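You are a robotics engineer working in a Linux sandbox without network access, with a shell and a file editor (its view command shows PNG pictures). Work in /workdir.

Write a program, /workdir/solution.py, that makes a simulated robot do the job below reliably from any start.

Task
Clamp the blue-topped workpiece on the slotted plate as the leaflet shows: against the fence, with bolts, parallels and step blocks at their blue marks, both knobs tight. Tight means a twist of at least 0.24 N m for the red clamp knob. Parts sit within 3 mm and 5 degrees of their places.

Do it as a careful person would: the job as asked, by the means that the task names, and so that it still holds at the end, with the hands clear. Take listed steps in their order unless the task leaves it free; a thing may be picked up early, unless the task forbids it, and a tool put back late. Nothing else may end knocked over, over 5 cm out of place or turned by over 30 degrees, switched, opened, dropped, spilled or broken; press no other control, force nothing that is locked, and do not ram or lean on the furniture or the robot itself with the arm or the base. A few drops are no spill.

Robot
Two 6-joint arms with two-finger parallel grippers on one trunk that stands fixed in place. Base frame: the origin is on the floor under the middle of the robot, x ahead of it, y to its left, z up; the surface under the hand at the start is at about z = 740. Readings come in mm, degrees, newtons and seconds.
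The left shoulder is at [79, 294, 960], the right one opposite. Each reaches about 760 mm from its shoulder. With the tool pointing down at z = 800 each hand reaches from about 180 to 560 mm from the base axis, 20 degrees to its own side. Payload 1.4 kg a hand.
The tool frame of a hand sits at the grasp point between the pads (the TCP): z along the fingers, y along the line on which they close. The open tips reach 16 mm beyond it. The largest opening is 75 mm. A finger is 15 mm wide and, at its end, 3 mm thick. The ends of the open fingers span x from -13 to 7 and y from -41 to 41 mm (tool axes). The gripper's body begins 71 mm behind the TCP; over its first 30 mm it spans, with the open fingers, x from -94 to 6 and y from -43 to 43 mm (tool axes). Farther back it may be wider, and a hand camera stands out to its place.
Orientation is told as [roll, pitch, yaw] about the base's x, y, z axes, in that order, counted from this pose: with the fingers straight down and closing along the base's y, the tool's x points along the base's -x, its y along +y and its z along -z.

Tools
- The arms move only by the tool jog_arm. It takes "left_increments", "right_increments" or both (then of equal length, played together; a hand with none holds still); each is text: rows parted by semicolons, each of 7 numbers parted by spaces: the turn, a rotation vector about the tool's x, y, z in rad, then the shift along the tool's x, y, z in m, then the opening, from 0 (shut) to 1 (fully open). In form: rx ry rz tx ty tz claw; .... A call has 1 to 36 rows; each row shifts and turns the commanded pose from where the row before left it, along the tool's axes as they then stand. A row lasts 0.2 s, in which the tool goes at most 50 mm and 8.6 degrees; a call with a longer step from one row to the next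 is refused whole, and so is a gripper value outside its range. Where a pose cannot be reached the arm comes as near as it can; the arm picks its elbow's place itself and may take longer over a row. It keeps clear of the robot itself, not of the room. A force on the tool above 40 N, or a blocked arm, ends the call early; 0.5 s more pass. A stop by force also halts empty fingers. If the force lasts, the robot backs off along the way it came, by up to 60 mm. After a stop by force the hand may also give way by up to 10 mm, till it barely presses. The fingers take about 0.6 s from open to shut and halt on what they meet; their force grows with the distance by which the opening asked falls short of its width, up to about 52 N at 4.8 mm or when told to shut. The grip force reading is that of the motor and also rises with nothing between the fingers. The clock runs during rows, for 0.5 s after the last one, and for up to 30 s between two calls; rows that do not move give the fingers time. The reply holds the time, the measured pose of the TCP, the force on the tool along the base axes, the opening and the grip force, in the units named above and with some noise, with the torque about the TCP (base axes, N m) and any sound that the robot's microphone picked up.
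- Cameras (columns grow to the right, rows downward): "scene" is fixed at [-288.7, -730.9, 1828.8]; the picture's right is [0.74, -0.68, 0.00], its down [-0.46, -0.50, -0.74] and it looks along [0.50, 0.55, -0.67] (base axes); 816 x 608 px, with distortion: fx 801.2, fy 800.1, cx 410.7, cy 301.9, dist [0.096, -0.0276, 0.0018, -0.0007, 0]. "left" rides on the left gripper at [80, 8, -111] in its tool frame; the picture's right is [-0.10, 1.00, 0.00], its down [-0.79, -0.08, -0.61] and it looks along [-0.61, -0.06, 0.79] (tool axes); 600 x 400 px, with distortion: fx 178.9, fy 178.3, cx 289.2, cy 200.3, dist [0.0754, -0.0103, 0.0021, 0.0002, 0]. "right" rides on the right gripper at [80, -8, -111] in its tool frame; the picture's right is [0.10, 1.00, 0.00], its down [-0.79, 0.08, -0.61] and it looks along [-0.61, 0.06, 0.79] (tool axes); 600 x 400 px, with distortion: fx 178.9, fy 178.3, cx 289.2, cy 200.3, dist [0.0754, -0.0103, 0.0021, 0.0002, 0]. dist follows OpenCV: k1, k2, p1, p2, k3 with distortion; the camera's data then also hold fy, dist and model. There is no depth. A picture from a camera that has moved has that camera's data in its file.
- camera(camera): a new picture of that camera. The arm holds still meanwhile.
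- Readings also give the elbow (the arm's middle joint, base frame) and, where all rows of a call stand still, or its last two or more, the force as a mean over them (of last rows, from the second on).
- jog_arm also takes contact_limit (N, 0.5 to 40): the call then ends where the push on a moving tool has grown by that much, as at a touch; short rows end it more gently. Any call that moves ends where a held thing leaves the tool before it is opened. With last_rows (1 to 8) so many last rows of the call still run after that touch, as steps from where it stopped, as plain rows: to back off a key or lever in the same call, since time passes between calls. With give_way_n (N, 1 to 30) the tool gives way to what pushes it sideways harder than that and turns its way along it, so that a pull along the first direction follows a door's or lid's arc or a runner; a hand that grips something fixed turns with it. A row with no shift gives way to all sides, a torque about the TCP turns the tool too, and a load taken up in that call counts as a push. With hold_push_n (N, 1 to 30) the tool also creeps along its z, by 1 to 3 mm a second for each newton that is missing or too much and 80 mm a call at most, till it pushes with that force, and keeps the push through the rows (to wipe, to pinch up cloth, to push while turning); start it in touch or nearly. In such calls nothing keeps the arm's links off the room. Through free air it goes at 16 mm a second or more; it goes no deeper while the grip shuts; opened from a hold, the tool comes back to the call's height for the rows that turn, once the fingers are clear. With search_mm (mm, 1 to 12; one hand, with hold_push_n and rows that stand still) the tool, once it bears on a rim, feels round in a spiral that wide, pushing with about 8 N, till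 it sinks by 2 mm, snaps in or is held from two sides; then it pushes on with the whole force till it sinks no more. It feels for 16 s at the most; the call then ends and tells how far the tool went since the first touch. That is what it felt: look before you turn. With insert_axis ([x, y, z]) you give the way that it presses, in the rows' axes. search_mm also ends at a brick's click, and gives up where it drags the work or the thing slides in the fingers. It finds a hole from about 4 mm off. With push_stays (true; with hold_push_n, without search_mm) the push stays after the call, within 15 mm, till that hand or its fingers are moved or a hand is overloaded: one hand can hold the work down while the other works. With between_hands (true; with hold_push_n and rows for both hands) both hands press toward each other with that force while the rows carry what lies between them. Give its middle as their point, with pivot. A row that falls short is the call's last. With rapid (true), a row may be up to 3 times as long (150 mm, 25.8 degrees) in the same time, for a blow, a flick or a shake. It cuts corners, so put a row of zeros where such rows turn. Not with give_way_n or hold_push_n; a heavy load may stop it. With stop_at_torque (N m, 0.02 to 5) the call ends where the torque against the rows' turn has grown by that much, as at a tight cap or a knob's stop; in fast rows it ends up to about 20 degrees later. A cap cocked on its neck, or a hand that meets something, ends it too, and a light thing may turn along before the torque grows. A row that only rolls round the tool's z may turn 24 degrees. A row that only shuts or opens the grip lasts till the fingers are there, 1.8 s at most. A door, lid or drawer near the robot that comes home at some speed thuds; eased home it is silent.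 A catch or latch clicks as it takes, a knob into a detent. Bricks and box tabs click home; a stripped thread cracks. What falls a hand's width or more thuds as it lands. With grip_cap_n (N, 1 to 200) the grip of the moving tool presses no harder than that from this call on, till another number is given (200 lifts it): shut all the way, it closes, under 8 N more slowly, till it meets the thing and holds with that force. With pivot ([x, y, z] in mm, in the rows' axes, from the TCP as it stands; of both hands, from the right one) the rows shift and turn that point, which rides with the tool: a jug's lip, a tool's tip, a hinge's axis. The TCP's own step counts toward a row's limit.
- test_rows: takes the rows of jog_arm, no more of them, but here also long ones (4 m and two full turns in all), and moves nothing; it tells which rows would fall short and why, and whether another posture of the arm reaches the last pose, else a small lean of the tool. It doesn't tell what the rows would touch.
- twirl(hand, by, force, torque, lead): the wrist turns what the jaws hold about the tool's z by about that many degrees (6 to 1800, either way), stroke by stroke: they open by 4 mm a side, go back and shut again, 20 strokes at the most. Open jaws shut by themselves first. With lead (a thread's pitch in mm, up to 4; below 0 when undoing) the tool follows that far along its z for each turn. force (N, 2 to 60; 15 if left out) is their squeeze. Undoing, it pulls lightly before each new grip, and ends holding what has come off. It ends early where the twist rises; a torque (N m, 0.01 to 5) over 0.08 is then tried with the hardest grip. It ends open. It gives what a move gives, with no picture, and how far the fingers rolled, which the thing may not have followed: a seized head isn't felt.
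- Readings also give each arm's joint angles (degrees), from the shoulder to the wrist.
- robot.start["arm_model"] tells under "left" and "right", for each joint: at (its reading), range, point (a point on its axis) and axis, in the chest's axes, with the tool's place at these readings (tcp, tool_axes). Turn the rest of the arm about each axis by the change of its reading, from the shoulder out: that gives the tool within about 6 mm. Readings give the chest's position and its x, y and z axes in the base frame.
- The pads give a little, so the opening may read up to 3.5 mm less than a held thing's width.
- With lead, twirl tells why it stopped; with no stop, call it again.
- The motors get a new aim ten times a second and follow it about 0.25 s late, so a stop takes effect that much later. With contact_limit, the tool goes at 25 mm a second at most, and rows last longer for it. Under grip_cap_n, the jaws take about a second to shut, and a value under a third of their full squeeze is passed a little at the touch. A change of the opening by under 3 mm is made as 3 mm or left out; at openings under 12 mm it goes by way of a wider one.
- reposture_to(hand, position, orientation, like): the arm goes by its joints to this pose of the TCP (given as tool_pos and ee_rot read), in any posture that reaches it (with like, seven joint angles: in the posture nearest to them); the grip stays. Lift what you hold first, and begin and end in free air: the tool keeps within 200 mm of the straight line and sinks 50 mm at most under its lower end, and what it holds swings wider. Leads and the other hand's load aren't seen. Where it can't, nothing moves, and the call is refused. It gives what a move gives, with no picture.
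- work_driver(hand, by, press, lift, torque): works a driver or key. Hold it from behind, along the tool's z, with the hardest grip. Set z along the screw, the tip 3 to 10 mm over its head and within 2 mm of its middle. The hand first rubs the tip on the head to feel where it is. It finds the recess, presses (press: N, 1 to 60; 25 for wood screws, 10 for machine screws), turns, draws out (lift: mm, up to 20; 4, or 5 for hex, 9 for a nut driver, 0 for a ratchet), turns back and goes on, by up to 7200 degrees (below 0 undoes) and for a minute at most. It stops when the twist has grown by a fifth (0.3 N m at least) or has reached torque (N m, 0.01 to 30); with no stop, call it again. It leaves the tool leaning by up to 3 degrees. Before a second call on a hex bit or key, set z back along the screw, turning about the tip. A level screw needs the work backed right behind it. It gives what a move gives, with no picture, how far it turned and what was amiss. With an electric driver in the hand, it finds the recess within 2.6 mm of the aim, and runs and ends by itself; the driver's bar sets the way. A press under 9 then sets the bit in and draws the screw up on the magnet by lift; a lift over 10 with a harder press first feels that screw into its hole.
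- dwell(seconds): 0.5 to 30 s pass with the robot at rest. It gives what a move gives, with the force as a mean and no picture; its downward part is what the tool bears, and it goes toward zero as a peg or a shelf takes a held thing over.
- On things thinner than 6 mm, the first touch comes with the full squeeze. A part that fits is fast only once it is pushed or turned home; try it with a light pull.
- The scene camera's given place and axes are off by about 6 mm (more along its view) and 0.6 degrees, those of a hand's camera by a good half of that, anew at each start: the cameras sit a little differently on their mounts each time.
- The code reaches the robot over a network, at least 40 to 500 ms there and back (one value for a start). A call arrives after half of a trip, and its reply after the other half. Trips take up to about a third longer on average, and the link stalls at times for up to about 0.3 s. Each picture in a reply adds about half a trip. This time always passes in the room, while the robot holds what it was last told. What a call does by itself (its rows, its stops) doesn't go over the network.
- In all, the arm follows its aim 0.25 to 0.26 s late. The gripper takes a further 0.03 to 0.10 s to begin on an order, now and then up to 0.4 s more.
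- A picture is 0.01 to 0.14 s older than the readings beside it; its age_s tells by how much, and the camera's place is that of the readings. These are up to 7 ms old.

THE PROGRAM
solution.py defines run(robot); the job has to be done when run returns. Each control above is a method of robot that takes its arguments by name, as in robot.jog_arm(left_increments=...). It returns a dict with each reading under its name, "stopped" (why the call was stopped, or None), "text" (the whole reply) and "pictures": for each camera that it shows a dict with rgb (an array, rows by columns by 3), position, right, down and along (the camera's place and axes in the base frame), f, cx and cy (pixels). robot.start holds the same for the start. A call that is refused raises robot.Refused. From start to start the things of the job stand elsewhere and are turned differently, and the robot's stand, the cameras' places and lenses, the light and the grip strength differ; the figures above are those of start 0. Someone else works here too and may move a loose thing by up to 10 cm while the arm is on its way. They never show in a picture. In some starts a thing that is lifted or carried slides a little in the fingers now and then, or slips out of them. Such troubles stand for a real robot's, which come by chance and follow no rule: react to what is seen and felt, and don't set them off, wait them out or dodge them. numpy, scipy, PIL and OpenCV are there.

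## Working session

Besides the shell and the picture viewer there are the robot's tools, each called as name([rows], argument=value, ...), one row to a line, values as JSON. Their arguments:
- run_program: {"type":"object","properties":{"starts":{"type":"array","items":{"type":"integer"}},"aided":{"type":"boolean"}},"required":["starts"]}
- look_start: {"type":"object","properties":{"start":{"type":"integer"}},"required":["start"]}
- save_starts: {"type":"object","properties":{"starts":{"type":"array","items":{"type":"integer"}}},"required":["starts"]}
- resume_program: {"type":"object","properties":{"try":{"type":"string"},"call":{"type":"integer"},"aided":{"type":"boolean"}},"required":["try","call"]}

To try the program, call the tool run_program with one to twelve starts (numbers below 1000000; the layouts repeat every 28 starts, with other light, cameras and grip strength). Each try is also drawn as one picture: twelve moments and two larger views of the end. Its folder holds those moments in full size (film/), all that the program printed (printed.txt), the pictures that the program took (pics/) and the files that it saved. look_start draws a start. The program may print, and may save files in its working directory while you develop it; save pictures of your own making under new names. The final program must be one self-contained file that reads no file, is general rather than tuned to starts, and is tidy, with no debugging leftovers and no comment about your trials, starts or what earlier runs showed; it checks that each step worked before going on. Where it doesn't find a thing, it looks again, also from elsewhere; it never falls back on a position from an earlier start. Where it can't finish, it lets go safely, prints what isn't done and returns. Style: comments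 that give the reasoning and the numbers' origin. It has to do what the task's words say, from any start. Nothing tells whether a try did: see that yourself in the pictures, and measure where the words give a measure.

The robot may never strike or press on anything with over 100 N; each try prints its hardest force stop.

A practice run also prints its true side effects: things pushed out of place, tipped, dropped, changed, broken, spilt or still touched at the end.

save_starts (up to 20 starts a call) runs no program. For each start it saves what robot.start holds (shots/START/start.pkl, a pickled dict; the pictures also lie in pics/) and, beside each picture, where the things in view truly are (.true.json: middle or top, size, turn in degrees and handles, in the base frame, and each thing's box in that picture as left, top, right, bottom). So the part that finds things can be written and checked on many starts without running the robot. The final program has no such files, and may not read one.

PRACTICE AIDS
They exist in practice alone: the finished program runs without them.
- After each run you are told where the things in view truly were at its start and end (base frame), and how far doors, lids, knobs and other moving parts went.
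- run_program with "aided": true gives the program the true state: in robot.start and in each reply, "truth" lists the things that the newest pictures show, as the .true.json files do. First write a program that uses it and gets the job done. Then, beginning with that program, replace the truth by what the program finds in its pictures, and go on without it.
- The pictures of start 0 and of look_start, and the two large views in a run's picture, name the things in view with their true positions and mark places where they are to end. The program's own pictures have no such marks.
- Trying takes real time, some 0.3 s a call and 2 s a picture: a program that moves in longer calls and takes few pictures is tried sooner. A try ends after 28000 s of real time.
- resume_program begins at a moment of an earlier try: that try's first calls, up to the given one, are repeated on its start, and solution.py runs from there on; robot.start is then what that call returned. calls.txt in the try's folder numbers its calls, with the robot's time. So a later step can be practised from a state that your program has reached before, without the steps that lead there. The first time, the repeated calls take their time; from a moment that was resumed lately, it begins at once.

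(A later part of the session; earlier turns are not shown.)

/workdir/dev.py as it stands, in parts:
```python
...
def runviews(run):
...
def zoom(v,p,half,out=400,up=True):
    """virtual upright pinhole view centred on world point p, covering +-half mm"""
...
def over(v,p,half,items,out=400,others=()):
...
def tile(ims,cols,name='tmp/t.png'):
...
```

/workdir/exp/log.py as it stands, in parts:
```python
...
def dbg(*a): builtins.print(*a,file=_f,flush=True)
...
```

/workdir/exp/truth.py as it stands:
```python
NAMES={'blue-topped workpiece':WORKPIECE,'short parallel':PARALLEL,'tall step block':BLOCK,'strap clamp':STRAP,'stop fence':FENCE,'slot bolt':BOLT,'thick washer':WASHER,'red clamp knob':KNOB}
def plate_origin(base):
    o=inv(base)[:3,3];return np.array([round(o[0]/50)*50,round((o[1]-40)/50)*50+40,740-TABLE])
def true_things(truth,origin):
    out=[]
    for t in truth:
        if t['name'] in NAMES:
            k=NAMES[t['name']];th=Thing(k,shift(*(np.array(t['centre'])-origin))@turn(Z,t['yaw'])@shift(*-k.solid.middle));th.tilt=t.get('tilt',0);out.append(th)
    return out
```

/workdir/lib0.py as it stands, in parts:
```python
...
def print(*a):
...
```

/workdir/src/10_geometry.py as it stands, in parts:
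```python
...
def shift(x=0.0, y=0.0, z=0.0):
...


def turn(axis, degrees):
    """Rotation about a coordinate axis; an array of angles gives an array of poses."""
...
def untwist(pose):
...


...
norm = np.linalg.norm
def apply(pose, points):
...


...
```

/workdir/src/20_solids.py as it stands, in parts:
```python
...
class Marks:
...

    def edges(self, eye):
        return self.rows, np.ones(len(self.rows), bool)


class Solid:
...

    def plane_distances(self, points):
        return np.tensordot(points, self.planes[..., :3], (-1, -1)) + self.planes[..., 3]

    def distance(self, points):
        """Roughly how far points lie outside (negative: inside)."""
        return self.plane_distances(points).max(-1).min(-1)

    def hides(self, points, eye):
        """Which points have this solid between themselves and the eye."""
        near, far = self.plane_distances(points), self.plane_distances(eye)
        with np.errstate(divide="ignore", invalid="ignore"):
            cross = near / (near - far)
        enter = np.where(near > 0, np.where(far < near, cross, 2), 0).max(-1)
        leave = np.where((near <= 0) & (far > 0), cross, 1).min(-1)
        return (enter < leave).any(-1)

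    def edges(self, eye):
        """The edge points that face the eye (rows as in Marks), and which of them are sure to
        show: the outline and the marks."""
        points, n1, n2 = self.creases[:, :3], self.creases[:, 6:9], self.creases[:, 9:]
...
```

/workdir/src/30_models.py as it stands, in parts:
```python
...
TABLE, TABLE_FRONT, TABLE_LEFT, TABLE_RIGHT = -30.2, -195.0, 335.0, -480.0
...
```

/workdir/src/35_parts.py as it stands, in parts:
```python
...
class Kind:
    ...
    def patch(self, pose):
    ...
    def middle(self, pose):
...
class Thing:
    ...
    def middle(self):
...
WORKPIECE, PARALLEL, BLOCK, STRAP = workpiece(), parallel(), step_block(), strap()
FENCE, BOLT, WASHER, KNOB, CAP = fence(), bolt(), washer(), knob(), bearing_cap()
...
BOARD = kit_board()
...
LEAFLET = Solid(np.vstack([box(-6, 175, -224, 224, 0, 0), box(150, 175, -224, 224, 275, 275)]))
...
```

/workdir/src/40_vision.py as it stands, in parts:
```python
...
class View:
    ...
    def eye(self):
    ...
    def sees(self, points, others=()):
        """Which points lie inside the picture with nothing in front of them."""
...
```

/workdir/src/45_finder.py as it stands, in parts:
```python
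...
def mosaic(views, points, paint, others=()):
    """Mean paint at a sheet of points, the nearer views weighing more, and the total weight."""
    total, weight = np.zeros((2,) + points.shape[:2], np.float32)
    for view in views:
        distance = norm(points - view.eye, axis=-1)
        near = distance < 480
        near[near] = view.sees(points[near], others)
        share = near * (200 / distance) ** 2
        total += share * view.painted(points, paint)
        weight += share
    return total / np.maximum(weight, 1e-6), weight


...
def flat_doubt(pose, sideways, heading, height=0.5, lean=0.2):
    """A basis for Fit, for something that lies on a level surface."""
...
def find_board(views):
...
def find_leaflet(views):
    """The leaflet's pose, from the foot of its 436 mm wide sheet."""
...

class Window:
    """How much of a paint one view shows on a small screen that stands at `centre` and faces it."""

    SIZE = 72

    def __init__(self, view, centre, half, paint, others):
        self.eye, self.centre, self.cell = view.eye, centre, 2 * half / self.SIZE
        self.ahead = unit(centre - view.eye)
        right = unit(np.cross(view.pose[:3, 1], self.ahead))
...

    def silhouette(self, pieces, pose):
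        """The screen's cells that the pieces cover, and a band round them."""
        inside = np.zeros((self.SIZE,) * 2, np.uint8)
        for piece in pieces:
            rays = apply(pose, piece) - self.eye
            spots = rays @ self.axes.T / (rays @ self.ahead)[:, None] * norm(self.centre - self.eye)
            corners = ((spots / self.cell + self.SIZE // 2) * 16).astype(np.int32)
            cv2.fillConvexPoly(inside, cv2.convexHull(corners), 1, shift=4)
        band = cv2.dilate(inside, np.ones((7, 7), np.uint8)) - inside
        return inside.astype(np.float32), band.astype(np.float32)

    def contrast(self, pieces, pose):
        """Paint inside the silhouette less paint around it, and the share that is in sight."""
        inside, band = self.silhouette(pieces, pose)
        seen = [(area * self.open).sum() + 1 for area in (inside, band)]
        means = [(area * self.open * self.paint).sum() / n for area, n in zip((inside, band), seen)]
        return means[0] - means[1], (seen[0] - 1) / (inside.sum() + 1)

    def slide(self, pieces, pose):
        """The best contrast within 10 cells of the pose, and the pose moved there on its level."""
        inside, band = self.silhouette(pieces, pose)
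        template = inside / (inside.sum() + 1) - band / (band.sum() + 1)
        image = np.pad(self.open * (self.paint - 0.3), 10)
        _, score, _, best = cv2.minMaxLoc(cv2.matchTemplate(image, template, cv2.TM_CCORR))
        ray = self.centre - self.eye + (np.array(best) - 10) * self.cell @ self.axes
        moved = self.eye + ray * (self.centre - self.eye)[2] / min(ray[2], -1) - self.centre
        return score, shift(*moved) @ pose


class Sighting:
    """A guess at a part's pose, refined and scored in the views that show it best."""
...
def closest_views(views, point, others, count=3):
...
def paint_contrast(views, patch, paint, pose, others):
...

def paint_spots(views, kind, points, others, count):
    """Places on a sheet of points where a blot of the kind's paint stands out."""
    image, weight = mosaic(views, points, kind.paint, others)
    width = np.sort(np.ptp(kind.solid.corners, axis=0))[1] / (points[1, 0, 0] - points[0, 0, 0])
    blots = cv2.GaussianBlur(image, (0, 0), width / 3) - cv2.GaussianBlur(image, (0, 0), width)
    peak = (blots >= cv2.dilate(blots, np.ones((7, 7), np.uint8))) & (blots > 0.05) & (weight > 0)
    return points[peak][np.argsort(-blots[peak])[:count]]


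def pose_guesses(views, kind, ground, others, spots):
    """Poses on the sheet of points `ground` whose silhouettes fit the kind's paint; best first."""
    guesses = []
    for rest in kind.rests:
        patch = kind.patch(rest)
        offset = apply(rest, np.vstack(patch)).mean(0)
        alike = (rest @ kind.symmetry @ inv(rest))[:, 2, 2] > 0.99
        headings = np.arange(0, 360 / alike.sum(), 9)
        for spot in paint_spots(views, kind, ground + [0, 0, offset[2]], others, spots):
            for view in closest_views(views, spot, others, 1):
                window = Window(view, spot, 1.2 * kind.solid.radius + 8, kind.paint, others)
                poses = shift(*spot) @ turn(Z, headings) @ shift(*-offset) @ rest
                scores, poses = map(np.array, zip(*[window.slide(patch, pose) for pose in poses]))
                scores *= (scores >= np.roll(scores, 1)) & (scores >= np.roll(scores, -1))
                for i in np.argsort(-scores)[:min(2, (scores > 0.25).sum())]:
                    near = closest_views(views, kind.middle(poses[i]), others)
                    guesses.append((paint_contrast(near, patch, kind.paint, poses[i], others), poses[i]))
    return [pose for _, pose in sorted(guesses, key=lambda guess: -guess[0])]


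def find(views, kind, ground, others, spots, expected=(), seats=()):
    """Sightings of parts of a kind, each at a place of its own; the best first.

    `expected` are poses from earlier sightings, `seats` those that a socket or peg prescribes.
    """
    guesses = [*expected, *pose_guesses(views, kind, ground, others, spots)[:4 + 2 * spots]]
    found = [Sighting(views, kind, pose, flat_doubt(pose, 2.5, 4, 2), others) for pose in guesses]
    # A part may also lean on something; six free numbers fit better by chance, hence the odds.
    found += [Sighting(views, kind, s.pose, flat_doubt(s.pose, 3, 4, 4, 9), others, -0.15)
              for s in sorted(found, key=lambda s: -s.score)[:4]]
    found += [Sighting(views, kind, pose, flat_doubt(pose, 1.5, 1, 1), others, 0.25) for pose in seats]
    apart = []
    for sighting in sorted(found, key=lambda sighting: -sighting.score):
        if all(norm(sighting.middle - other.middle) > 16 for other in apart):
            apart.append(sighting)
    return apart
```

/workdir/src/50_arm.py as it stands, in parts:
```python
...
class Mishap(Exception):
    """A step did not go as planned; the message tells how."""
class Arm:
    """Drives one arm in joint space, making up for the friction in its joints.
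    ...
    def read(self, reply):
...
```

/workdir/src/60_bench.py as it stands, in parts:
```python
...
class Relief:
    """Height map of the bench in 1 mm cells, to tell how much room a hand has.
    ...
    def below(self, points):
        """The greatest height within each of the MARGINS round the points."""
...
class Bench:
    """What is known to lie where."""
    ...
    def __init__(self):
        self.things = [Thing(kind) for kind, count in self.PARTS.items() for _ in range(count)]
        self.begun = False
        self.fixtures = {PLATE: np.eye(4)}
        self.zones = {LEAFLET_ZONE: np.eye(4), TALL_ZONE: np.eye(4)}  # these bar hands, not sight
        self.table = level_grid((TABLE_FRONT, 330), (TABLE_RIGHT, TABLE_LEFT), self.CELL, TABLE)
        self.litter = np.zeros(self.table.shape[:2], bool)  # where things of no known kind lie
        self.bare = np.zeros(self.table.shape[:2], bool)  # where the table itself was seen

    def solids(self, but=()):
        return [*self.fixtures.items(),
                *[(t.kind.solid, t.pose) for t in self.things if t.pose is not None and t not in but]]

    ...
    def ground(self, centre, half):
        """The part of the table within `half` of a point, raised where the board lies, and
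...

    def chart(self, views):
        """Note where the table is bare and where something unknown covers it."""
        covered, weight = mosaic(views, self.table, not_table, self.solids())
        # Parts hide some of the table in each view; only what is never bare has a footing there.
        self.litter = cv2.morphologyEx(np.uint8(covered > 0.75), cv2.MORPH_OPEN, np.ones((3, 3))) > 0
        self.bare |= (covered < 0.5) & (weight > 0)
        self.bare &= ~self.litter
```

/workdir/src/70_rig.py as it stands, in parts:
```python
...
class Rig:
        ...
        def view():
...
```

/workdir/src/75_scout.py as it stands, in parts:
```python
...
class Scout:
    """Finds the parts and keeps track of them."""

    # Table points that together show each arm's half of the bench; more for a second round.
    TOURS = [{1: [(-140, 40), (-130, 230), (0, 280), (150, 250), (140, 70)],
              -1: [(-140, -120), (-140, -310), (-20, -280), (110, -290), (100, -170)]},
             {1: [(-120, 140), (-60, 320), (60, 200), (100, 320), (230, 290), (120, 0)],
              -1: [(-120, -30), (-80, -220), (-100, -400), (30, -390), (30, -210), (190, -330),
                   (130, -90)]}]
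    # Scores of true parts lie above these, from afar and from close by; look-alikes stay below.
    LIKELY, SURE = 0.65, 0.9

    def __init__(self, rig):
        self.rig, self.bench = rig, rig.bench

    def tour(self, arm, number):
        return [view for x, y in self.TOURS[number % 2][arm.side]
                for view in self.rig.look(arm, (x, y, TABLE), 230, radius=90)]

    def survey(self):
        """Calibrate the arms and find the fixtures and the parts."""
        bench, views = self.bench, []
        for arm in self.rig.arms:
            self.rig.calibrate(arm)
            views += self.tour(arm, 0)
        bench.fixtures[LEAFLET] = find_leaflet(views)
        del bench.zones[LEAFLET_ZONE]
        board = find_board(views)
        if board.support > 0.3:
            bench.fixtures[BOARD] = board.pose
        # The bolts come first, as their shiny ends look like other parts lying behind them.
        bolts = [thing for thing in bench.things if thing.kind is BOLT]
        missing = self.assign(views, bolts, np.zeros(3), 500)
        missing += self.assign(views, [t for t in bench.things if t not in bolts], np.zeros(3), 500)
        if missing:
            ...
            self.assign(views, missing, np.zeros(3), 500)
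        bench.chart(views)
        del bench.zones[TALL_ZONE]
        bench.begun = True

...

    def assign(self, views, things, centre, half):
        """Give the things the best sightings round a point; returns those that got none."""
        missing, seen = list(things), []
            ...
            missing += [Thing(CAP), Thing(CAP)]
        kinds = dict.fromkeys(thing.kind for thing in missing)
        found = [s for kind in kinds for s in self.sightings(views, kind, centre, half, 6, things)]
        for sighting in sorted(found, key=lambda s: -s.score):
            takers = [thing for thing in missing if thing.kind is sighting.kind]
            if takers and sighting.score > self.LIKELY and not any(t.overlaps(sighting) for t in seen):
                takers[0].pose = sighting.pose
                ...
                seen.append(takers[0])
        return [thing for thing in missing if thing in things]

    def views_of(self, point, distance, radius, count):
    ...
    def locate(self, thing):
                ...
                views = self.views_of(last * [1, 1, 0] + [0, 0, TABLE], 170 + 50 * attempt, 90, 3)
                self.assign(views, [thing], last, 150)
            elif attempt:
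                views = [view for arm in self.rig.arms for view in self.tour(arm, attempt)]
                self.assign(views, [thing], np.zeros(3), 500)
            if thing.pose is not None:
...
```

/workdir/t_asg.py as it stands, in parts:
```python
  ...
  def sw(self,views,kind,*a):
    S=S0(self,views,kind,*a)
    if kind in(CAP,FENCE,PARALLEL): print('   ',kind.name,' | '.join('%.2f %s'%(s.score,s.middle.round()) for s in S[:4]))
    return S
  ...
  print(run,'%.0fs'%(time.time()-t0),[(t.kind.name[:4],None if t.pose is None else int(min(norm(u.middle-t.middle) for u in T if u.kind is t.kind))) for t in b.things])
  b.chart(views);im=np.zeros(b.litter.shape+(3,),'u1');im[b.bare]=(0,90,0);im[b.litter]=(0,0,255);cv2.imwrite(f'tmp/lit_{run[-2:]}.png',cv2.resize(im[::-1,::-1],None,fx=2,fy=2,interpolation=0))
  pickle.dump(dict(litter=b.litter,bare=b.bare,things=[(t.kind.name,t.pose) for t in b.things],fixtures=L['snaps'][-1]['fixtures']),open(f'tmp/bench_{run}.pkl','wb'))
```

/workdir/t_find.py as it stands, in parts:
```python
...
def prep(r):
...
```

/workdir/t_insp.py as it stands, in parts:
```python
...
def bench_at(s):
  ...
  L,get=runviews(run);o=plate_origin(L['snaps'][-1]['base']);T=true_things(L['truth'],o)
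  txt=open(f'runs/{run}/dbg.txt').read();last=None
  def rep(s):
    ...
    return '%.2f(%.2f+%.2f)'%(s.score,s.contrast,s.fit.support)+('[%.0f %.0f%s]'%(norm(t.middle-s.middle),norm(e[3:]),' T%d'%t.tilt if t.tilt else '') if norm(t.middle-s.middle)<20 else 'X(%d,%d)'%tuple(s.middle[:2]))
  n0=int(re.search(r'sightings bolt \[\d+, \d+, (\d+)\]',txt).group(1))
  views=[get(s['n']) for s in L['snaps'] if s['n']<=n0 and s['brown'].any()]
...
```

```bash
cd /workdir && python - <<'E'
p='src/45_finder.py';s=open(p).read()
a=s.index("    width = np.sort(np.ptp");b=s.index("def pose_guesses")
s=s[:a]+'''    _, width, length = np.sort(np.ptp(kind.solid.corners, axis=0)) / (points[1, 0, 0] - points[0, 0, 0])
    blots = cv2.GaussianBlur(image, (0, 0), width / 3) - cv2.GaussianBlur(image, (0, 0), width)
    # A second blur gives a long part one peak, at its middle.
    blots = cv2.GaussianBlur(np.maximum(blots - 0.04, 0) * (weight > 0), (0, 0), length / 5)
    peak = (blots >= cv2.dilate(blots, np.ones((7, 7), np.uint8))) & (blots > 0.008)
    return points[peak][np.argsort(-blots[peak])[:count]]


'''+s[b:]
s=s.replace("[:4 + 2 * spots]]","[:6 + spots]]")
open(p,'w').write(s)
p='src/75_scout.py';s=open(p).read()
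s=s.replace("centre, half, 6, things)]","centre, half, 9, things)]")
open(p,'w').write(s)
p='src/60_bench.py';s=open(p).read()
a=s.index("    def chart(")
s=s[:a]+'''    def chart(self, views):
        """Note where something unknown covers the table."""
        covered, _ = mosaic(views, self.table, not_table, self.solids())
        # A part hides some table in each view; only what is never bare has a footing there.
        litter = cv2.morphologyEx(np.uint8(covered > 0.75), cv2.MORPH_OPEN, np.ones((3, 3))) > 0
        near_known = Relief(self.solids(), TABLE).below(self.table)[..., 4] > TABLE + 1
        self.litter = litter & ~near_known
'''
s=s.replace('''        self.bare = np.zeros(self.table.shape[:2], bool)  # where the table itself was seen
''','')
open(p,'w').write(s)
s=open('t_asg.py').read()
s=s.replace("im[b.bare]=(0,90,0);","").replace("bare=b.bare,","").replace("if kind in(CAP,FENCE,PARALLEL)","if kind in()")
open('t_asg.py','w').write(s)
E
cat > t_asg2.py <<'E'
from t_find import *
import types
for r in eval(sys.argv[1]):
    V,T,L,o,views=prep(r);b=Bench();b.fixtures[BOARD]=find_board(V['survey']).pose;b.fixtures[LEAFLET]=find_leaflet(V['survey']);sc=Scout(types.SimpleNamespace(bench=b))
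    t0=time.time();sc.assign(V['survey'],b.things[:2],np.zeros(3),500);sc.assign(V['survey'],b.things[2:],np.zeros(3),500)
    print(r,'%.0fs'%(time.time()-t0),' '.join('%s:%s'%(t.kind.name[:4],None if t.pose is None else int(min(norm(u.middle-t.middle) for u in T if u.kind is t.kind))) for t in b.things))
E
export OMP_NUM_THREADS=1; (python t_asg.py 017_start53 017_start44 017_start9 > tmp/c1.txt 2>&1; python t_asg2.py 'RUNS[:3]' >> tmp/c1.txt 2>&1 ) & python t_asg2.py 'RUNS[3:]' > tmp/c2.txt 2>&1; wait; cat tmp/c1.txt tmp/c2.txt
```

```text
017_start53 27s [('bolt', 0), ('bolt', 1), ('fenc', 5), ('para', 0), ('para', 663), ('work', 2), ('step', 0), ('step', 2), ('stra', 2), ('stra', 4), ('wash', 1), ('wash', 1), ('knob', 0), ('knob', 0)]
017_start44 28s [('bolt', 0), ('bolt', 0), ('fenc', 0), ('para', 0), ('para', 0), ('work', 1), ('step', 0), ('step', 0), ('stra', 0), ('stra', 0), ('wash', 0), ('wash', 0), ('knob', 0), ('knob', 1)]
017_start9 24s [('bolt', 2), ('bolt', 2), ('fenc', 1), ('para', 0), ('para', 652), ('work', 0), ('step', 0), ('step', 20), ('stra', 0), ('stra', 3), ('wash', 3), ('wash', 3), ('knob', 1), ('knob', 4)]
31 24s bolt:2 bolt:2 fenc:2 para:2 para:0 work:2 step:5 step:2 stra:2 stra:4 wash:2 wash:2 knob:1 knob:3
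37 23s bolt:2 bolt:3 fenc:0 para:7 para:653 work:8 step:8 step:6 stra:7 stra:7 wash:3 wash:2 knob:3 knob:4
40 22s bolt:0 bolt:1 fenc:1 para:2 para:90 work:1 step:4 step:2 stra:3 stra:2 wash:1 wash:1 knob:2 knob:1
44 25s bolt:1 bolt:2 fenc:None para:2 para:678 work:1 step:3 step:1 stra:3 stra:2 wash:1 wash:0 knob:0 knob:2
46 24s bolt:1 bolt:1 fenc:1 para:3 para:4 work:3 step:3 step:3 stra:1 stra:3 wash:1 wash:2 knob:1 knob:2
48 26s bolt:2 bolt:0 fenc:2 para:2 para:732 work:3 step:0 step:2 stra:2 stra:2 wash:2 wash:3 knob:3 knob:3
51 25s bolt:2 bolt:2 fenc:1 para:1 para:4 work:1 step:2 step:1 stra:1 stra:2 wash:1 wash:1 knob:2 knob:1
53 23s bolt:0 bolt:1 fenc:2 para:2 para:429 work:3 step:3 step:2 stra:3 stra:4 wash:1 wash:0 knob:2 knob:3
54 22s bolt:3 bolt:1 fenc:2 para:2 para:None work:1 step:2 step:3 stra:2 stra:3 wash:2 wash:2 knob:1 knob:1
```

```bash
cd /workdir && python - <<'E'
p='src/45_finder.py';s=open(p).read()
a=s.index("class Window:")
s=s[:a]+'''def stencil(pieces, size):
    """The cells that convex pieces (corners counted in cells from the middle) cover, and a band
    round them."""
    inside = np.zeros((size, size), np.uint8)
    for piece in pieces:
        corners = ((piece + size // 2) * 16).astype(np.int32)
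        cv2.fillConvexPoly(inside, cv2.convexHull(corners), 1, shift=4)
    band = cv2.dilate(inside, np.ones((7, 7), np.uint8)) - inside
    return inside.astype(np.float32), band.astype(np.float32)


def template(inside, band):
    return inside / (inside.sum() + 1) - band / (band.sum() + 1)


'''+s[a:]
a=s.index("    def silhouette(self");b=s.index("    def contrast(self")
s=s[:a]+'''    def silhouette(self, pieces, pose):
        rays = [apply(pose, piece) - self.eye for piece in pieces]
        scale = norm(self.centre - self.eye) / self.cell
        return stencil([scale * r @ self.axes.T / (r @ self.ahead)[:, None] for r in rays], self.SIZE)

'''+s[b:]
s=s.replace('''        inside, band = self.silhouette(pieces, pose)
        template = inside / (inside.sum() + 1) - band / (band.sum() + 1)
        image = np.pad(self.open * (self.paint - 0.3), 10)
        _, score, _, best = cv2.minMaxLoc(cv2.matchTemplate(image, template, cv2.TM_CCORR))
''','''        image = np.pad(self.open * (self.paint - 0.3), 10)
        match = cv2.matchTemplate(image, template(*self.silhouette(pieces, pose)), cv2.TM_CCORR)
        _, score, _, best = cv2.minMaxLoc(match)
''')
a=s.index("def paint_spots");b=s.index("def pose_guesses")
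s=s[:a]+'''def paint_spots(views, paint, patch, attitudes, points, others, count):
    """Places on a sheet of points where the paint looks like the patch does from above."""
    image, weight = mosaic(views, points, paint, others)
    image = np.where(weight > 0, image, 0.3).astype(np.float32)
    cell = points[1, 0, 0] - points[0, 0, 0]
    outlines = [[apply(pose, piece)[:, 1::-1] / cell for piece in patch] for pose in attitudes]
    match = np.max([cv2.filter2D(image, -1, template(*stencil(o, 45))) for o in outlines], 0)
    peak = (match >= cv2.dilate(match, np.ones((11, 11), np.uint8))) & (match > 0.12) & (weight > 0)
    return points[peak][np.argsort(-match[peak])[:count]]


'''+s[b:]
s=s.replace('''        headings = np.arange(0, 360 / alike.sum(), 9)
        for spot in paint_spots(views, kind, ground + [0, 0, offset[2]], others, spots):''','''        attitudes = turn(Z, np.arange(0, 360 / alike.sum(), 9)) @ shift(*-offset) @ rest
        sheet = ground + [0, 0, offset[2]]
        for spot in paint_spots(views, kind.paint, patch, attitudes, sheet, others, spots):''')
s=s.replace('''                poses = shift(*spot) @ turn(Z, headings) @ shift(*-offset) @ rest
                scores, poses = map(np.array, zip(*[window.slide(patch, pose) for pose in poses]))''','''                slid = [window.slide(patch, pose) for pose in shift(*spot) @ attitudes]
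                scores, poses = map(np.array, zip(*slid))''')
open(p,'w').write(s)
p='src/75_scout.py';s=open(p).read()
s=s.replace("centre, half, 9, things)]","centre, half, 7, things)]")
open(p,'w').write(s)
E
export OMP_NUM_THREADS=1; (python t_asg.py 017_start53 017_start44 017_start9 > tmp/c1.txt 2>&1; python t_asg2.py 'RUNS[:3]' >> tmp/c1.txt 2>&1 ) & python t_asg2.py 'RUNS[3:]' > tmp/c2.txt 2>&1; wait; cat tmp/c1.txt tmp/c2.txt
```

```text
017_start53 25s [('bolt', 0), ('bolt', 1), ('fenc', 5), ('para', 3), ('para', 0), ('work', 2), ('step', 2), ('step', 20), ('stra', 0), ('stra', 2), ('wash', 1), ('wash', 1), ('knob', 0), ('knob', 0)]
017_start44 28s [('bolt', 0), ('bolt', 0), ('fenc', 0), ('para', 0), ('para', 0), ('work', 1), ('step', 0), ('step', 0), ('stra', 0), ('stra', 0), ('wash', 0), ('wash', 0), ('knob', 0), ('knob', 1)]
017_start9 24s [('bolt', 2), ('bolt', 2), ('fenc', 1), ('para', 0), ('para', 0), ('work', 0), ('step', 0), ('step', 148), ('stra', 0), ('stra', 3), ('wash', 3), ('wash', 3), ('knob', 1), ('knob', 4)]
31 21s bolt:2 bolt:2 fenc:2 para:2 para:0 work:2 step:5 step:2 stra:2 stra:4 wash:2 wash:2 knob:1 knob:3
37 22s bolt:2 bolt:3 fenc:0 para:2 para:7 work:8 step:7 step:6 stra:7 stra:7 wash:3 wash:2 knob:3 knob:4
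40 21s bolt:0 bolt:1 fenc:1 para:4 para:2 work:1 step:4 step:2 stra:3 stra:2 wash:1 wash:1 knob:2 knob:1
44 23s bolt:1 bolt:2 fenc:2 para:2 para:4 work:1 step:3 step:1 stra:3 stra:2 wash:1 wash:0 knob:0 knob:2
46 23s bolt:1 bolt:1 fenc:1 para:3 para:4 work:3 step:3 step:3 stra:1 stra:2 wash:1 wash:2 knob:1 knob:2
48 25s bolt:2 bolt:0 fenc:2 para:2 para:731 work:3 step:1 step:2 stra:2 stra:2 wash:2 wash:3 knob:3 knob:3
51 21s bolt:2 bolt:2 fenc:1 para:1 para:1 work:1 step:2 step:1 stra:1 stra:2 wash:1 wash:1 knob:2 knob:2
53 20s bolt:0 bolt:1 fenc:2 para:1 para:2 work:3 step:3 step:None stra:3 stra:4 wash:1 wash:0 knob:2 knob:3
54 21s bolt:3 bolt:1 fenc:2 para:2 para:1 work:1 step:2 step:3 stra:2 stra:3 wash:2 wash:2 knob:1 knob:1
```

```bash
cd /workdir && python - <<'E'
p='src/75_scout.py';s=open(p).read()
a=s.index("        # The bolts come first");b=s.index("        bench.chart(views)")
s=s[:a]+'''        # What is found masks its place for the rest, so the clearest sightings go first. Before
        # all come the bolts, whose shiny ends look like other parts lying behind them.
        self.assign(views, bench.missing(BOLT), self.SURE)
        self.assign(views, bench.missing(), self.CLEAR)
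        self.assign(views, bench.missing(), self.SURE)
        if bench.missing():
            views += self.tour(self.rig.arms[1], 1) + self.tour(self.rig.arms[0], 1)
            self.assign(views, bench.missing(), self.LIKELY)
'''+s[b:]
s=s.replace('''    # Scores of true parts lie above these, from afar and from close by; look-alikes stay below.
    LIKELY, SURE = 0.65, 0.9''','''    # True parts score 1.0 to 1.7 from close by and a little less from afar; chance gives up to 0.8.
    LIKELY, SURE, CLEAR = 0.65, 0.9, 1.1''')
s=s.replace('''    def assign(self, views, things, centre, half):
        """Give the things the best sightings round a point; returns those that got none."""''','''    def assign(self, views, things, least, centre=np.zeros(3), half=500):
        """Give the things the best sightings round a point."""''')
s=s.replace("sighting.score > self.LIKELY and","sighting.score > least and").replace("        return [thing for thing in missing if thing in things]\n","")
s=s.replace("self.assign(views, [thing], last, 150)","self.assign(views, [thing], self.LIKELY, last, 150)").replace("self.assign(views, [thing], np.zeros(3), 500)","self.assign(views, [thing], self.LIKELY)")
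open(p,'w').write(s)
p='src/60_bench.py';s=open(p).read()
s=s.replace('''    def solids(self, but=()):''','''    def missing(self, kind=None):
        return [t for t in self.things if t.pose is None and kind in (None, t.kind)]

    def solids(self, but=()):''')
open(p,'w').write(s)
for f,v in(('t_asg.py','views'),('t_asg2.py',"V['survey']")):
    s=open(f).read()
    s=s.replace(f"sc.assign({v},b.things[:2],np.zeros(3),500);sc.assign({v},b.things[2:],np.zeros(3),500)",f"sc.assign({v},b.missing(BOLT),.9);sc.assign({v},b.missing(),1.1);sc.assign({v},b.missing(),.9)")
    open(f,'w').write(s)
E
export OMP_NUM_THREADS=1; (python t_asg.py 017_start53 017_start44 017_start9 > tmp/c1.txt 2>&1; python t_asg2.py 'RUNS[:3]' >> tmp/c1.txt 2>&1 ) & python t_asg2.py 'RUNS[3:]' > tmp/c2.txt 2>&1; wait; cat tmp/c1.txt tmp/c2.txt
```

```text
017_start53 30s [('bolt', 0), ('bolt', 1), ('fenc', 5), ('para', 3), ('para', 0), ('work', 2), ('step', 2), ('step', None), ('stra', 0), ('stra', 2), ('wash', 1), ('wash', 1), ('knob', 0), ('knob', 0)]
017_start44 28s [('bolt', 0), ('bolt', 0), ('fenc', 0), ('para', 0), ('para', 0), ('work', 1), ('step', 0), ('step', 0), ('stra', 0), ('stra', 0), ('wash', 0), ('wash', 0), ('knob', 0), ('knob', 1)]
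017_start9 27s [('bolt', 2), ('bolt', 2), ('fenc', 1), ('para', 0), ('para', 0), ('work', 0), ('step', 0), ('step', None), ('stra', 0), ('stra', 3), ('wash', 3), ('wash', 3), ('knob', 1), ('knob', 4)]
31 25s bolt:2 bolt:2 fenc:2 para:2 para:0 work:2 step:5 step:2 stra:2 stra:4 wash:2 wash:2 knob:None knob:None
37 34s bolt:2 bolt:3 fenc:0 para:2 para:7 work:8 step:7 step:6 stra:7 stra:7 wash:3 wash:2 knob:3 knob:None
40 27s bolt:0 bolt:1 fenc:1 para:4 para:2 work:1 step:4 step:2 stra:3 stra:2 wash:1 wash:1 knob:2 knob:1
44 26s bolt:1 bolt:2 fenc:2 para:2 para:4 work:1 step:3 step:1 stra:3 stra:2 wash:1 wash:0 knob:0 knob:None
46 24s bolt:1 bolt:1 fenc:1 para:3 para:4 work:3 step:3 step:3 stra:1 stra:2 wash:1 wash:2 knob:1 knob:2
48 28s bolt:2 bolt:0 fenc:2 para:2 para:731 work:3 step:1 step:2 stra:2 stra:2 wash:2 wash:3 knob:3 knob:None
51 25s bolt:2 bolt:2 fenc:1 para:1 para:1 work:1 step:2 step:1 stra:1 stra:2 wash:1 wash:1 knob:None knob:None
53 25s bolt:0 bolt:1 fenc:2 para:1 para:2 work:3 step:3 step:2 stra:3 stra:4 wash:1 wash:0 knob:2 knob:None
54 27s bolt:3 bolt:1 fenc:2 para:2 para:1 work:1 step:2 step:3 stra:2 stra:3 wash:2 wash:2 knob:1 knob:1
```

```bash
cd /workdir && python - <<'E'
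from t_insp import *
ims=[]
for run,c in (('017_start53',(151,229)),('017_start9',(260,281))):
  L,get=runviews(run)
  txt=open(f'runs/{run}/dbg.txt').read();n0=int(re.search(r'sightings bolt \[\d+, \d+, (\d+)\]',txt).group(1))
  views=[get(s['n']) for s in L['snaps'] if s['n']<=n0 and s['brown'].any()]
  b=bench_at(L['snaps'][-1]);others=b.solids([t for t in b.things if t.kind is BLOCK]);g=b.ground(np.zeros(3),500)
  k=BLOCK;rest=k.rests[0];patch=k.patch(rest);offset=apply(rest,np.vstack(patch)).mean(0)
  att=turn(Z,np.arange(0,360,9))@shift(*-offset)@rest
  print(offset,paint_spots(views,k.paint,patch,att,g+[0,0,offset[2]],others,7))
  im,w=mosaic(views,g+[0,0,offset[2]],k.paint,others);ims.append(cv2.cvtColor(cv2.resize((im*255).astype('u1')[::-1,::-1],None,fx=2,fy=2),8))
  for p in pose_guesses(views,k,g,others,7)[:8]:
    s=Sighting(views,k,p,flat_doubt(p,2.5,4,2),others);print(k.middle(p),untwist(p)[3:],'%.2f %.2f'%(s.contrast,s.fit.support),s.middle)
  vs=closest_views(views,np.r_[c,-8],others);print([(v.n,int(norm(v.eye-np.r_[c,-8]))) for v in vs]);ims.append(np.hstack([zoom(v,np.r_[c,-8.],60,215)[0] for v in vs]))
tile(ims,2)
E
```

```text
[ 9.   0.  22.5] [[ 160.   225.    -7.7]
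 [ 145.   235.    -7.7]
 [  12.5  225.    -7.7]
 [  -5.   230.    -7.7]
 [  72.5 -470.    -7.7]
 [  67.5  295.    -7.7]
 [  65.   312.5   -7.7]]
[150.78 230.36  -7.7 ] [  0.   0. -36.] 0.80 0.54 [149.89 229.08  -6.02]
[149.84 232.76  -7.7 ] [  0.   0. -36.] 0.80 0.54 [149.87 229.09  -6.  ]
[158.37 226.01 -23.84] [147.26 -47.85  61.  ] 0.64 0.30 [157.81 224.07 -24.51]
[145.18 224.6  -17.7 ] [89.8   7.07  7.07] 0.58 0.26 [144.78 224.91 -17.66]
[156.01 227.54  -7.7 ] [  0.   0. 144.] 0.59 0.30 [150.36 228.46  -6.3 ]
[156.91 226.8   -7.7 ] [  0.   0. 144.] 0.54 0.25 [156.08 224.53  -5.43]
[ 15.37 218.34 -23.84] [158.27 -25.07  65.56] 0.53 0.24 [ 16.64 218.41 -23.1 ]
[148.11   9.66 -17.7 ] [ 54.33 -88.65 -88.65] 0.49 0.28 [147.61   8.61 -17.42]
[(18, 235), (17, 311), (16, 372)]
[ 9.   0.  22.5] [[262.5 282.5  -7.7]
 [252.5 267.5  -7.7]
 [125.  122.5  -7.7]
 [140.  112.5  -7.7]
 [ 25.  227.5  -7.7]
 [ 32.5 210.   -7.7]
 [132.5 202.5  -7.7]]
[136.39 115.44  -7.7 ] [  0.   0. 153.] 0.79 0.49 [137.09 114.93  -7.96]
[138.29 115.09  -7.7 ] [  0.   0. 153.] 0.79 0.49 [137.11 114.92  -7.97]
[ 32.41 222.18  -7.7 ] [ 0.  0. 99.] 0.59 0.33 [ 33.59 221.88  -7.24]
[ 32.37 221.99  -7.7 ] [ 0.  0. 90.] 0.56 0.16 [ 34.63 222.33  -7.21]
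[263.27 278.96 -23.84] [  62.52 -122.7    25.9 ] 0.63 0.24 [266.46 282.49 -26.06]
[256.34 278.28 -17.7 ] [ 79.99 -49.02 -49.02] 0.55 0.11 [256.1  278.22 -18.94]
[270.9  268.86 -17.7 ] [76.87 55.85 55.85] 0.59 0.19 [270.12 274.84 -17.09]
[131.87 119.58  -7.7 ] [  0.   0. -36.] 0.54 0.20 [130.16 118.87  -6.94]
[(12, 267), (10, 492)]
```

View /workdir/tmp/t.png

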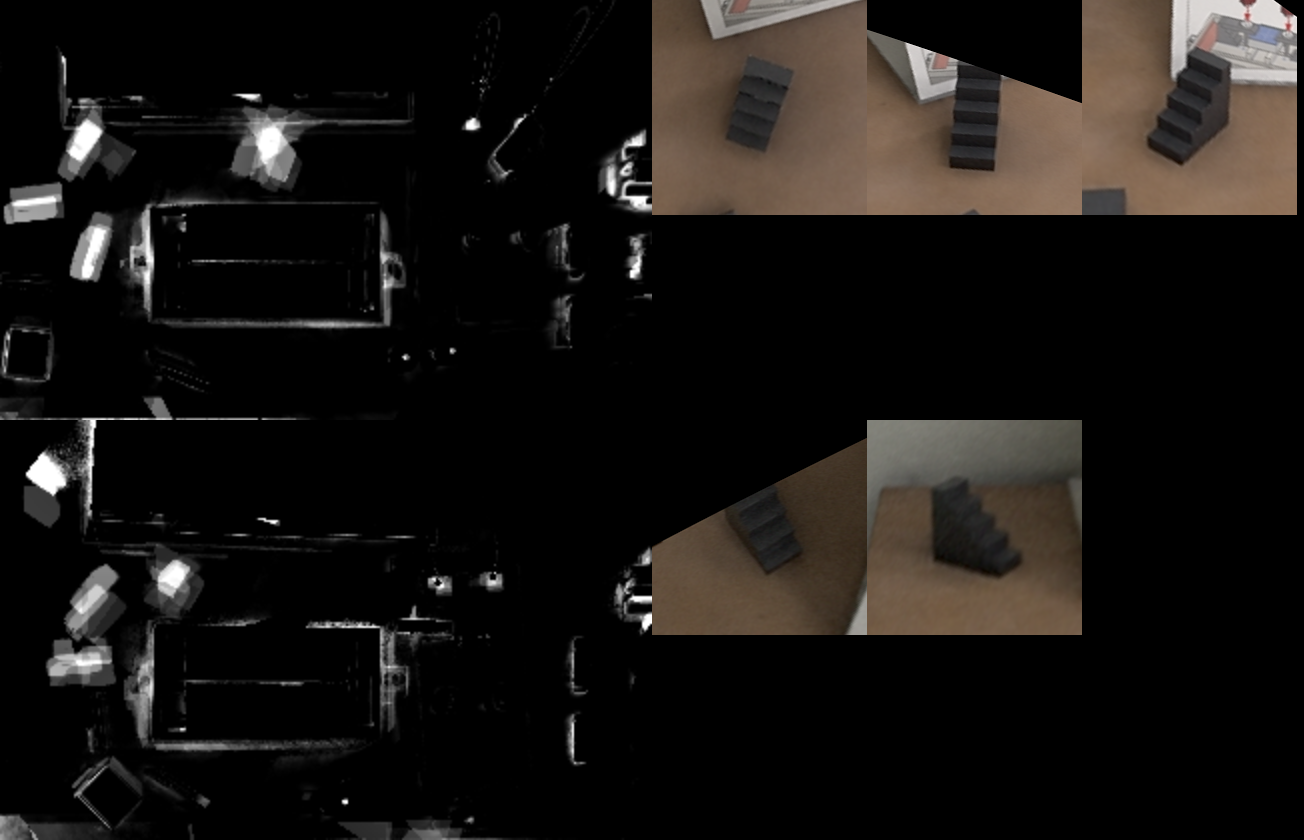

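```bash
cd /workdir && python - <<'E'
p='src/45_finder.py';s=open(p).read()
s=s.replace('''    peak = (match >= cv2.dilate(match, np.ones((11, 11), np.uint8))) & (match > 0.12) & (weight > 0)''','''    # Tall parts smear when views are merged, so a plain blot of their size counts as well.
    width = np.ptp(np.vstack(outlines[0]), axis=0).min()
    match += cv2.GaussianBlur(image, (0, 0), width / 3) - cv2.GaussianBlur(image, (0, 0), 1.5 * width)
    peak = (match >= cv2.dilate(match, np.ones((15, 15), np.uint8))) & (match > 0.2) & (weight > 0)''')
open(p,'w').write(s)
p='src/75_scout.py';s=open(p).read()
s=s.replace("(150, 250), (140, 70)]","(185, 265), (140, 70)]").replace("        self.assign(views, bench.missing(), self.SURE)\n","        self.assign(views, bench.missing(), self.LIKELY)\n")
open(p,'w').write(s)
for f in('t_asg.py','t_asg2.py'):
    s=open(f).read().replace("b.missing(),.9)","b.missing(),.65)");open(f,'w').write(s)
E
export OMP_NUM_THREADS=1; (python t_asg.py 017_start53 017_start44 017_start9 > tmp/c1.txt 2>&1; python t_asg2.py 'RUNS[:3]' >> tmp/c1.txt 2>&1 ) & python t_asg2.py 'RUNS[3:]' > tmp/c2.txt 2>&1; wait; cat tmp/c1.txt tmp/c2.txt
```

```text
017_start53 29s [('bolt', 0), ('bolt', 1), ('fenc', 5), ('para', 3), ('para', 0), ('work', 2), ('step', 0), ('step', 2), ('stra', 0), ('stra', 2), ('wash', 1), ('wash', 1), ('knob', 0), ('knob', 0)]
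017_start44 29s [('bolt', 0), ('bolt', 0), ('fenc', 0), ('para', 0), ('para', 0), ('work', 1), ('step', 0), ('step', 0), ('stra', 0), ('stra', 0), ('wash', 0), ('wash', 0), ('knob', 0), ('knob', 1)]
017_start9 28s [('bolt', 2), ('bolt', 2), ('fenc', 1), ('para', 0), ('para', 644), ('work', 0), ('step', 0), ('step', 148), ('stra', 0), ('stra', 3), ('wash', 3), ('wash', 3), ('knob', 1), ('knob', 4)]
31 26s bolt:2 bolt:2 fenc:2 para:2 para:0 work:2 step:5 step:2 stra:2 stra:4 wash:2 wash:2 knob:1 knob:3
37 36s bolt:2 bolt:3 fenc:0 para:2 para:7 work:8 step:8 step:6 stra:7 stra:7 wash:3 wash:2 knob:3 knob:4
40 27s bolt:0 bolt:1 fenc:1 para:4 para:2 work:1 step:4 step:2 stra:3 stra:2 wash:1 wash:1 knob:2 knob:1
44 27s bolt:1 bolt:2 fenc:2 para:2 para:4 work:1 step:3 step:1 stra:3 stra:2 wash:1 wash:0 knob:0 knob:2
46 26s bolt:1 bolt:1 fenc:1 para:3 para:4 work:3 step:3 step:3 stra:1 stra:2 wash:1 wash:2 knob:1 knob:2
48 29s bolt:2 bolt:0 fenc:2 para:2 para:723 work:3 step:1 step:2 stra:2 stra:2 wash:2 wash:3 knob:3 knob:3
51 25s bolt:2 bolt:2 fenc:1 para:1 para:1 work:1 step:2 step:1 stra:1 stra:2 wash:1 wash:1 knob:2 knob:2
53 24s bolt:0 bolt:1 fenc:2 para:1 para:2 work:3 step:3 step:2 stra:3 stra:4 wash:1 wash:0 knob:2 knob:3
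54 28s bolt:3 bolt:1 fenc:2 para:2 para:1 work:1 step:2 step:3 stra:2 stra:3 wash:2 wash:2 knob:1 knob:1
```

```bash
cd /workdir && export OMP_NUM_THREADS=1 && python - <<'E'
from t_insp import *
import cProfile,pstats
run='017_start9';L,get=runviews(run)
txt=open(f'runs/{run}/dbg.txt').read();n0=int(re.search(r'sightings bolt \[\d+, \d+, (\d+)\]',txt).group(1))
views=[get(s['n']) for s in L['snaps'] if s['n']<=n0 and s['brown'].any()]
b=bench_at(L['snaps'][-1]);sc=Scout(types.SimpleNamespace(bench=b))
pr=cProfile.Profile();pr.enable();sc.assign(views,b.things[2:],.9);pr.disable()
pstats.Stats(pr).sort_stats('cumtime').print_stats(22)
E
```

```text
         4604381 function calls (4599489 primitive calls) in 22.980 seconds

   Ordered by: cumulative time
   List reduced from 284 to 22 due to restriction <22>

   ncalls  tottime  percall  cumtime  percall filename:lineno(function)
        1    0.000    0.000   22.980   22.980 src:1574(assign)
        8    0.000    0.000   22.970    2.871 src:1565(sightings)
        8    0.001    0.000   22.940    2.867 src:945(find)
        8    0.025    0.003   17.392    2.174 src:924(pose_guesses)
       25    0.014    0.001   12.692    0.508 src:910(paint_spots)
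     7299    0.993    0.000   12.054    0.002 src:605(sees)
       25    0.283    0.011   10.647    0.426 src:737(mosaic)
    13497    2.839    0.000    9.136    0.001 src:196(hides)
   168684    6.076    0.000    6.076    0.000 {method 'reduce' of 'numpy.ufunc' objects}
      120    0.005    0.000    5.538    0.046 src:881(__init__)
      120    0.049    0.000    4.395    0.037 src:695(__init__)
      654    0.007    0.000    3.097    0.005 src:623(__init__)
     2211    0.006    0.000    3.081    0.001 src:626(<genexpr>)
     1557    0.293    0.000    3.075    0.002 src:629(sample)
    15980    0.011    0.000    2.477    0.000 {method 'max' of 'numpy.ndarray' objects}
    17105    0.011    0.000    2.460    0.000 {method 'min' of 'numpy.ndarray' objects}
     4104    0.071    0.000    2.440    0.001 src:868(slide)
    20887    1.967    0.000    2.326    0.000 src:581(project)
      882    0.070    0.000    2.000    0.002 src:842(__init__)
      712    1.902    0.003    1.902    0.003 {filter2D}
```

```bash
cd /workdir && export OMP_NUM_THREADS=1 && python - <<'E'
p='src/20_solids.py';s=open(p).read()
a=s.index("    def plane_distances");b=s.index("    def edges(self, eye):\n        \"\"\"The edge")
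s=s[:a]+'''    def plane_distances(self, points):
        """Indexed by piece, plane and point."""
        planes = self.planes.astype(np.float32)
        return planes[..., :3] @ points.T.astype(np.float32) + planes[..., 3:]

    def distance(self, points):
        """Roughly how far points lie outside (negative: inside)."""
        return self.plane_distances(points).max(1).min(0)

    def hides(self, points, eye):
        """Which points have this solid between themselves and the eye."""
        near, far = self.plane_distances(points), self.plane_distances(eye[None])
        with np.errstate(divide="ignore", invalid="ignore"):
            cross = near / (near - far)
        enter = np.where(near > 0, np.where(far < near, cross, 2), 0).max(1)
        leave = np.where((near <= 0) & (far > 0), cross, 1).min(1)
        return (enter < leave).any(0)

'''+s[b:]
open(p,'w').write(s)
p='src/45_finder.py';s=open(p).read()
s=s.replace('''        near = distance < 480
        near[near] = view.sees(points[near], others)
        share = near * (200 / distance) ** 2
''','''        near = distance[::2, ::2] < 480  # every other cell will do for what is hidden
        near[near] = view.sees(points[::2, ::2][near], others)
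        near = cv2.resize(np.uint8(near), distance.shape[::-1], interpolation=cv2.INTER_NEAREST)
        share = near * (200 / distance) ** 2
''')
s=s.replace("& (match > 0.2) & (weight > 0)","& (match > 0.2)\n    peak &= cv2.erode(np.uint8(weight > 0), np.ones((3, 3), np.uint8)) > 0")
open(p,'w').write(s)
p='src/75_scout.py';s=open(p).read()
s=s.replace("centre, half, 7, things)]","centre, half, 11, things)]")
open(p,'w').write(s)
E
(python t_asg.py 017_start53 017_start44 017_start9 > tmp/c1.txt 2>&1; python t_asg2.py 'RUNS[:3]' >> tmp/c1.txt 2>&1 ) & python t_asg2.py 'RUNS[3:]' > tmp/c2.txt 2>&1; wait; cat tmp/c1.txt tmp/c2.txt
```

```text
017_start53 20s [('bolt', 0), ('bolt', 1), ('fenc', 5), ('para', 3), ('para', 0), ('work', 2), ('step', 0), ('step', 2), ('stra', 0), ('stra', 2), ('wash', 1), ('wash', 1), ('knob', 0), ('knob', 0)]
017_start44 19s [('bolt', 0), ('bolt', 0), ('fenc', 0), ('para', 0), ('para', 0), ('work', 1), ('step', 0), ('step', 0), ('stra', 0), ('stra', 0), ('wash', 0), ('wash', 0), ('knob', 0), ('knob', 1)]
017_start9 20s [('bolt', 2), ('bolt', 2), ('fenc', 1), ('para', 0), ('para', 644), ('work', 0), ('step', 0), ('step', 148), ('stra', 0), ('stra', 3), ('wash', 3), ('wash', 3), ('knob', 1), ('knob', 4)]
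31 17s bolt:2 bolt:2 fenc:2 para:2 para:0 work:2 step:5 step:2 stra:2 stra:4 wash:2 wash:2 knob:1 knob:3
37 24s bolt:2 bolt:3 fenc:0 para:2 para:7 work:8 step:8 step:6 stra:7 stra:7 wash:3 wash:2 knob:3 knob:4
40 19s bolt:0 bolt:1 fenc:1 para:4 para:2 work:1 step:4 step:2 stra:3 stra:2 wash:1 wash:1 knob:2 knob:1
44 20s bolt:1 bolt:2 fenc:2 para:2 para:4 work:1 step:3 step:1 stra:3 stra:2 wash:1 wash:0 knob:0 knob:2
46 17s bolt:1 bolt:1 fenc:1 para:3 para:4 work:3 step:3 step:3 stra:1 stra:2 wash:1 wash:2 knob:1 knob:2
48 20s bolt:2 bolt:0 fenc:2 para:2 para:723 work:3 step:1 step:2 stra:2 stra:2 wash:2 wash:3 knob:3 knob:3
51 18s bolt:2 bolt:2 fenc:1 para:1 para:1 work:1 step:2 step:1 stra:1 stra:2 wash:1 wash:1 knob:2 knob:2
53 18s bolt:0 bolt:1 fenc:2 para:1 para:2 work:3 step:3 step:2 stra:3 stra:4 wash:1 wash:0 knob:2 knob:3
54 19s bolt:3 bolt:1 fenc:2 para:2 para:1 work:1 step:2 step:3 stra:2 stra:3 wash:2 wash:2 knob:1 knob:1
```

```bash
cd /workdir && export OMP_NUM_THREADS=1 && python - <<'E'
from t_insp import *
run='017_start9';L,get=runviews(run)
txt=open(f'runs/{run}/dbg.txt').read();n0=int(re.search(r'sightings bolt \[\d+, \d+, (\d+)\]',txt).group(1))
views=[get(s['n']) for s in L['snaps'] if s['n']<=n0 and s['brown'].any()]
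b=bench_at(L['snaps'][-1]);others=b.solids([t for t in b.things if t.kind is PARALLEL]);g=b.ground(np.zeros(3),500)
k=PARALLEL;rest=k.rests[0];patch=k.patch(rest);offset=apply(rest,np.vstack(patch)).mean(0)
att=turn(Z,np.arange(0,180,9))@shift(*-offset)@rest
print(offset,paint_spots(views,k.paint,patch,att,g+[0,0,offset[2]],others,14)[:,:2].tolist())
im,w=mosaic(views,g+[0,0,offset[2]],k.paint,others);ims=[cv2.cvtColor(cv2.resize((im*255).astype('u1')[::-1,::-1],None,fx=2,fy=2),8)]
for p in pose_guesses(views,k,g,others,11)[:12]:
    s=Sighting(views,k,p,flat_doubt(p,2.5,4,2),others);print(k.middle(p),untwist(p)[3:],'%.2f %.2f'%(s.contrast,s.fit.support),s.middle)
v=get(9);pose=shift(-132,101,TABLE)@turn(Z,57)
ims.append(np.hstack([over(get(n),np.array((-132,101,-14.)),60,[(k.solid,pose)],215,others) for n in(9,11,13)]))
print([(v.n) for v in closest_views(views,k.middle(pose),others)],[paint_contrast([get(n)],patch,k.paint,pose,others) for n in (9,11,13)],get(9).brown)
tile(ims,2)
E
```

```text
[ 0.  0. 16.] [[-50.0, 205.0], [-132.5, 100.0], [192.5, -107.5], [192.5, -80.0], [187.5, -175.0], [197.5, 30.0], [147.5, -470.0], [207.5, 185.0], [122.5, -480.0], [100.0, -472.5], [-180.0, 325.0], [-20.0, -300.0], [-25.0, -222.5], [17.5, -407.5]]
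[-46.91 205.84 -22.2 ] [ 0.  0. 99.] 0.88 0.47 [-48.6  206.07 -22.29]
[ 123.75 -490.81  -22.2 ] [0. 0. 0.] 0.73 0.45 [ 123.75 -491.05  -21.89]
[ 123.28 -490.04  -22.2 ] [0. 0. 0.] 0.73 0.44 [ 123.4  -490.69  -21.59]
[-131.52  101.09  -22.2 ] [  0.   0. 144.] 0.71 0.45 [-131.8   100.65  -22.2 ]
[  66.4  -145.39    4.8 ] [64.79 75.86 75.86] 0.49 0.07 [  66.02 -144.9     4.83]
[ 130.24 -497.81  -25.2 ] [-122.59    9.65  122.59] 0.59 0.34 [ 128.79 -501.65  -24.37]
[  70.26 -141.97    4.8 ] [ 18.62 117.56 117.56] -0.02 0.10 [  64.32 -140.85    5.38]
[  67.75 -112.32    4.8 ] [76.87 55.85 55.85] -0.03 0.19 [  60.85 -110.98    5.96]
[-190.29  308.18  -25.2 ] [ 0. 90.  0.] 0.44 0.05 [-190.06  306.97  -25.73]
[-180.02  307.29  -22.2 ] [0. 0. 0.] 0.42 0.02 [-179.1   308.57  -22.6 ]
[-206.34  333.45  -22.2 ] [ 0.  0. 90.] 0.41 0.21 [-206.25  333.78  -22.19]
[-129.68  100.25  -25.2 ] [-112.24   26.95  112.24] 0.55 0.16 [-129.16   99.41  -19.09]
[9, 11, 13] [np.float32(0.029150479), np.float32(0.060530514), np.float32(0.11839646)] [ 0.25 -0.27  4.19]
```

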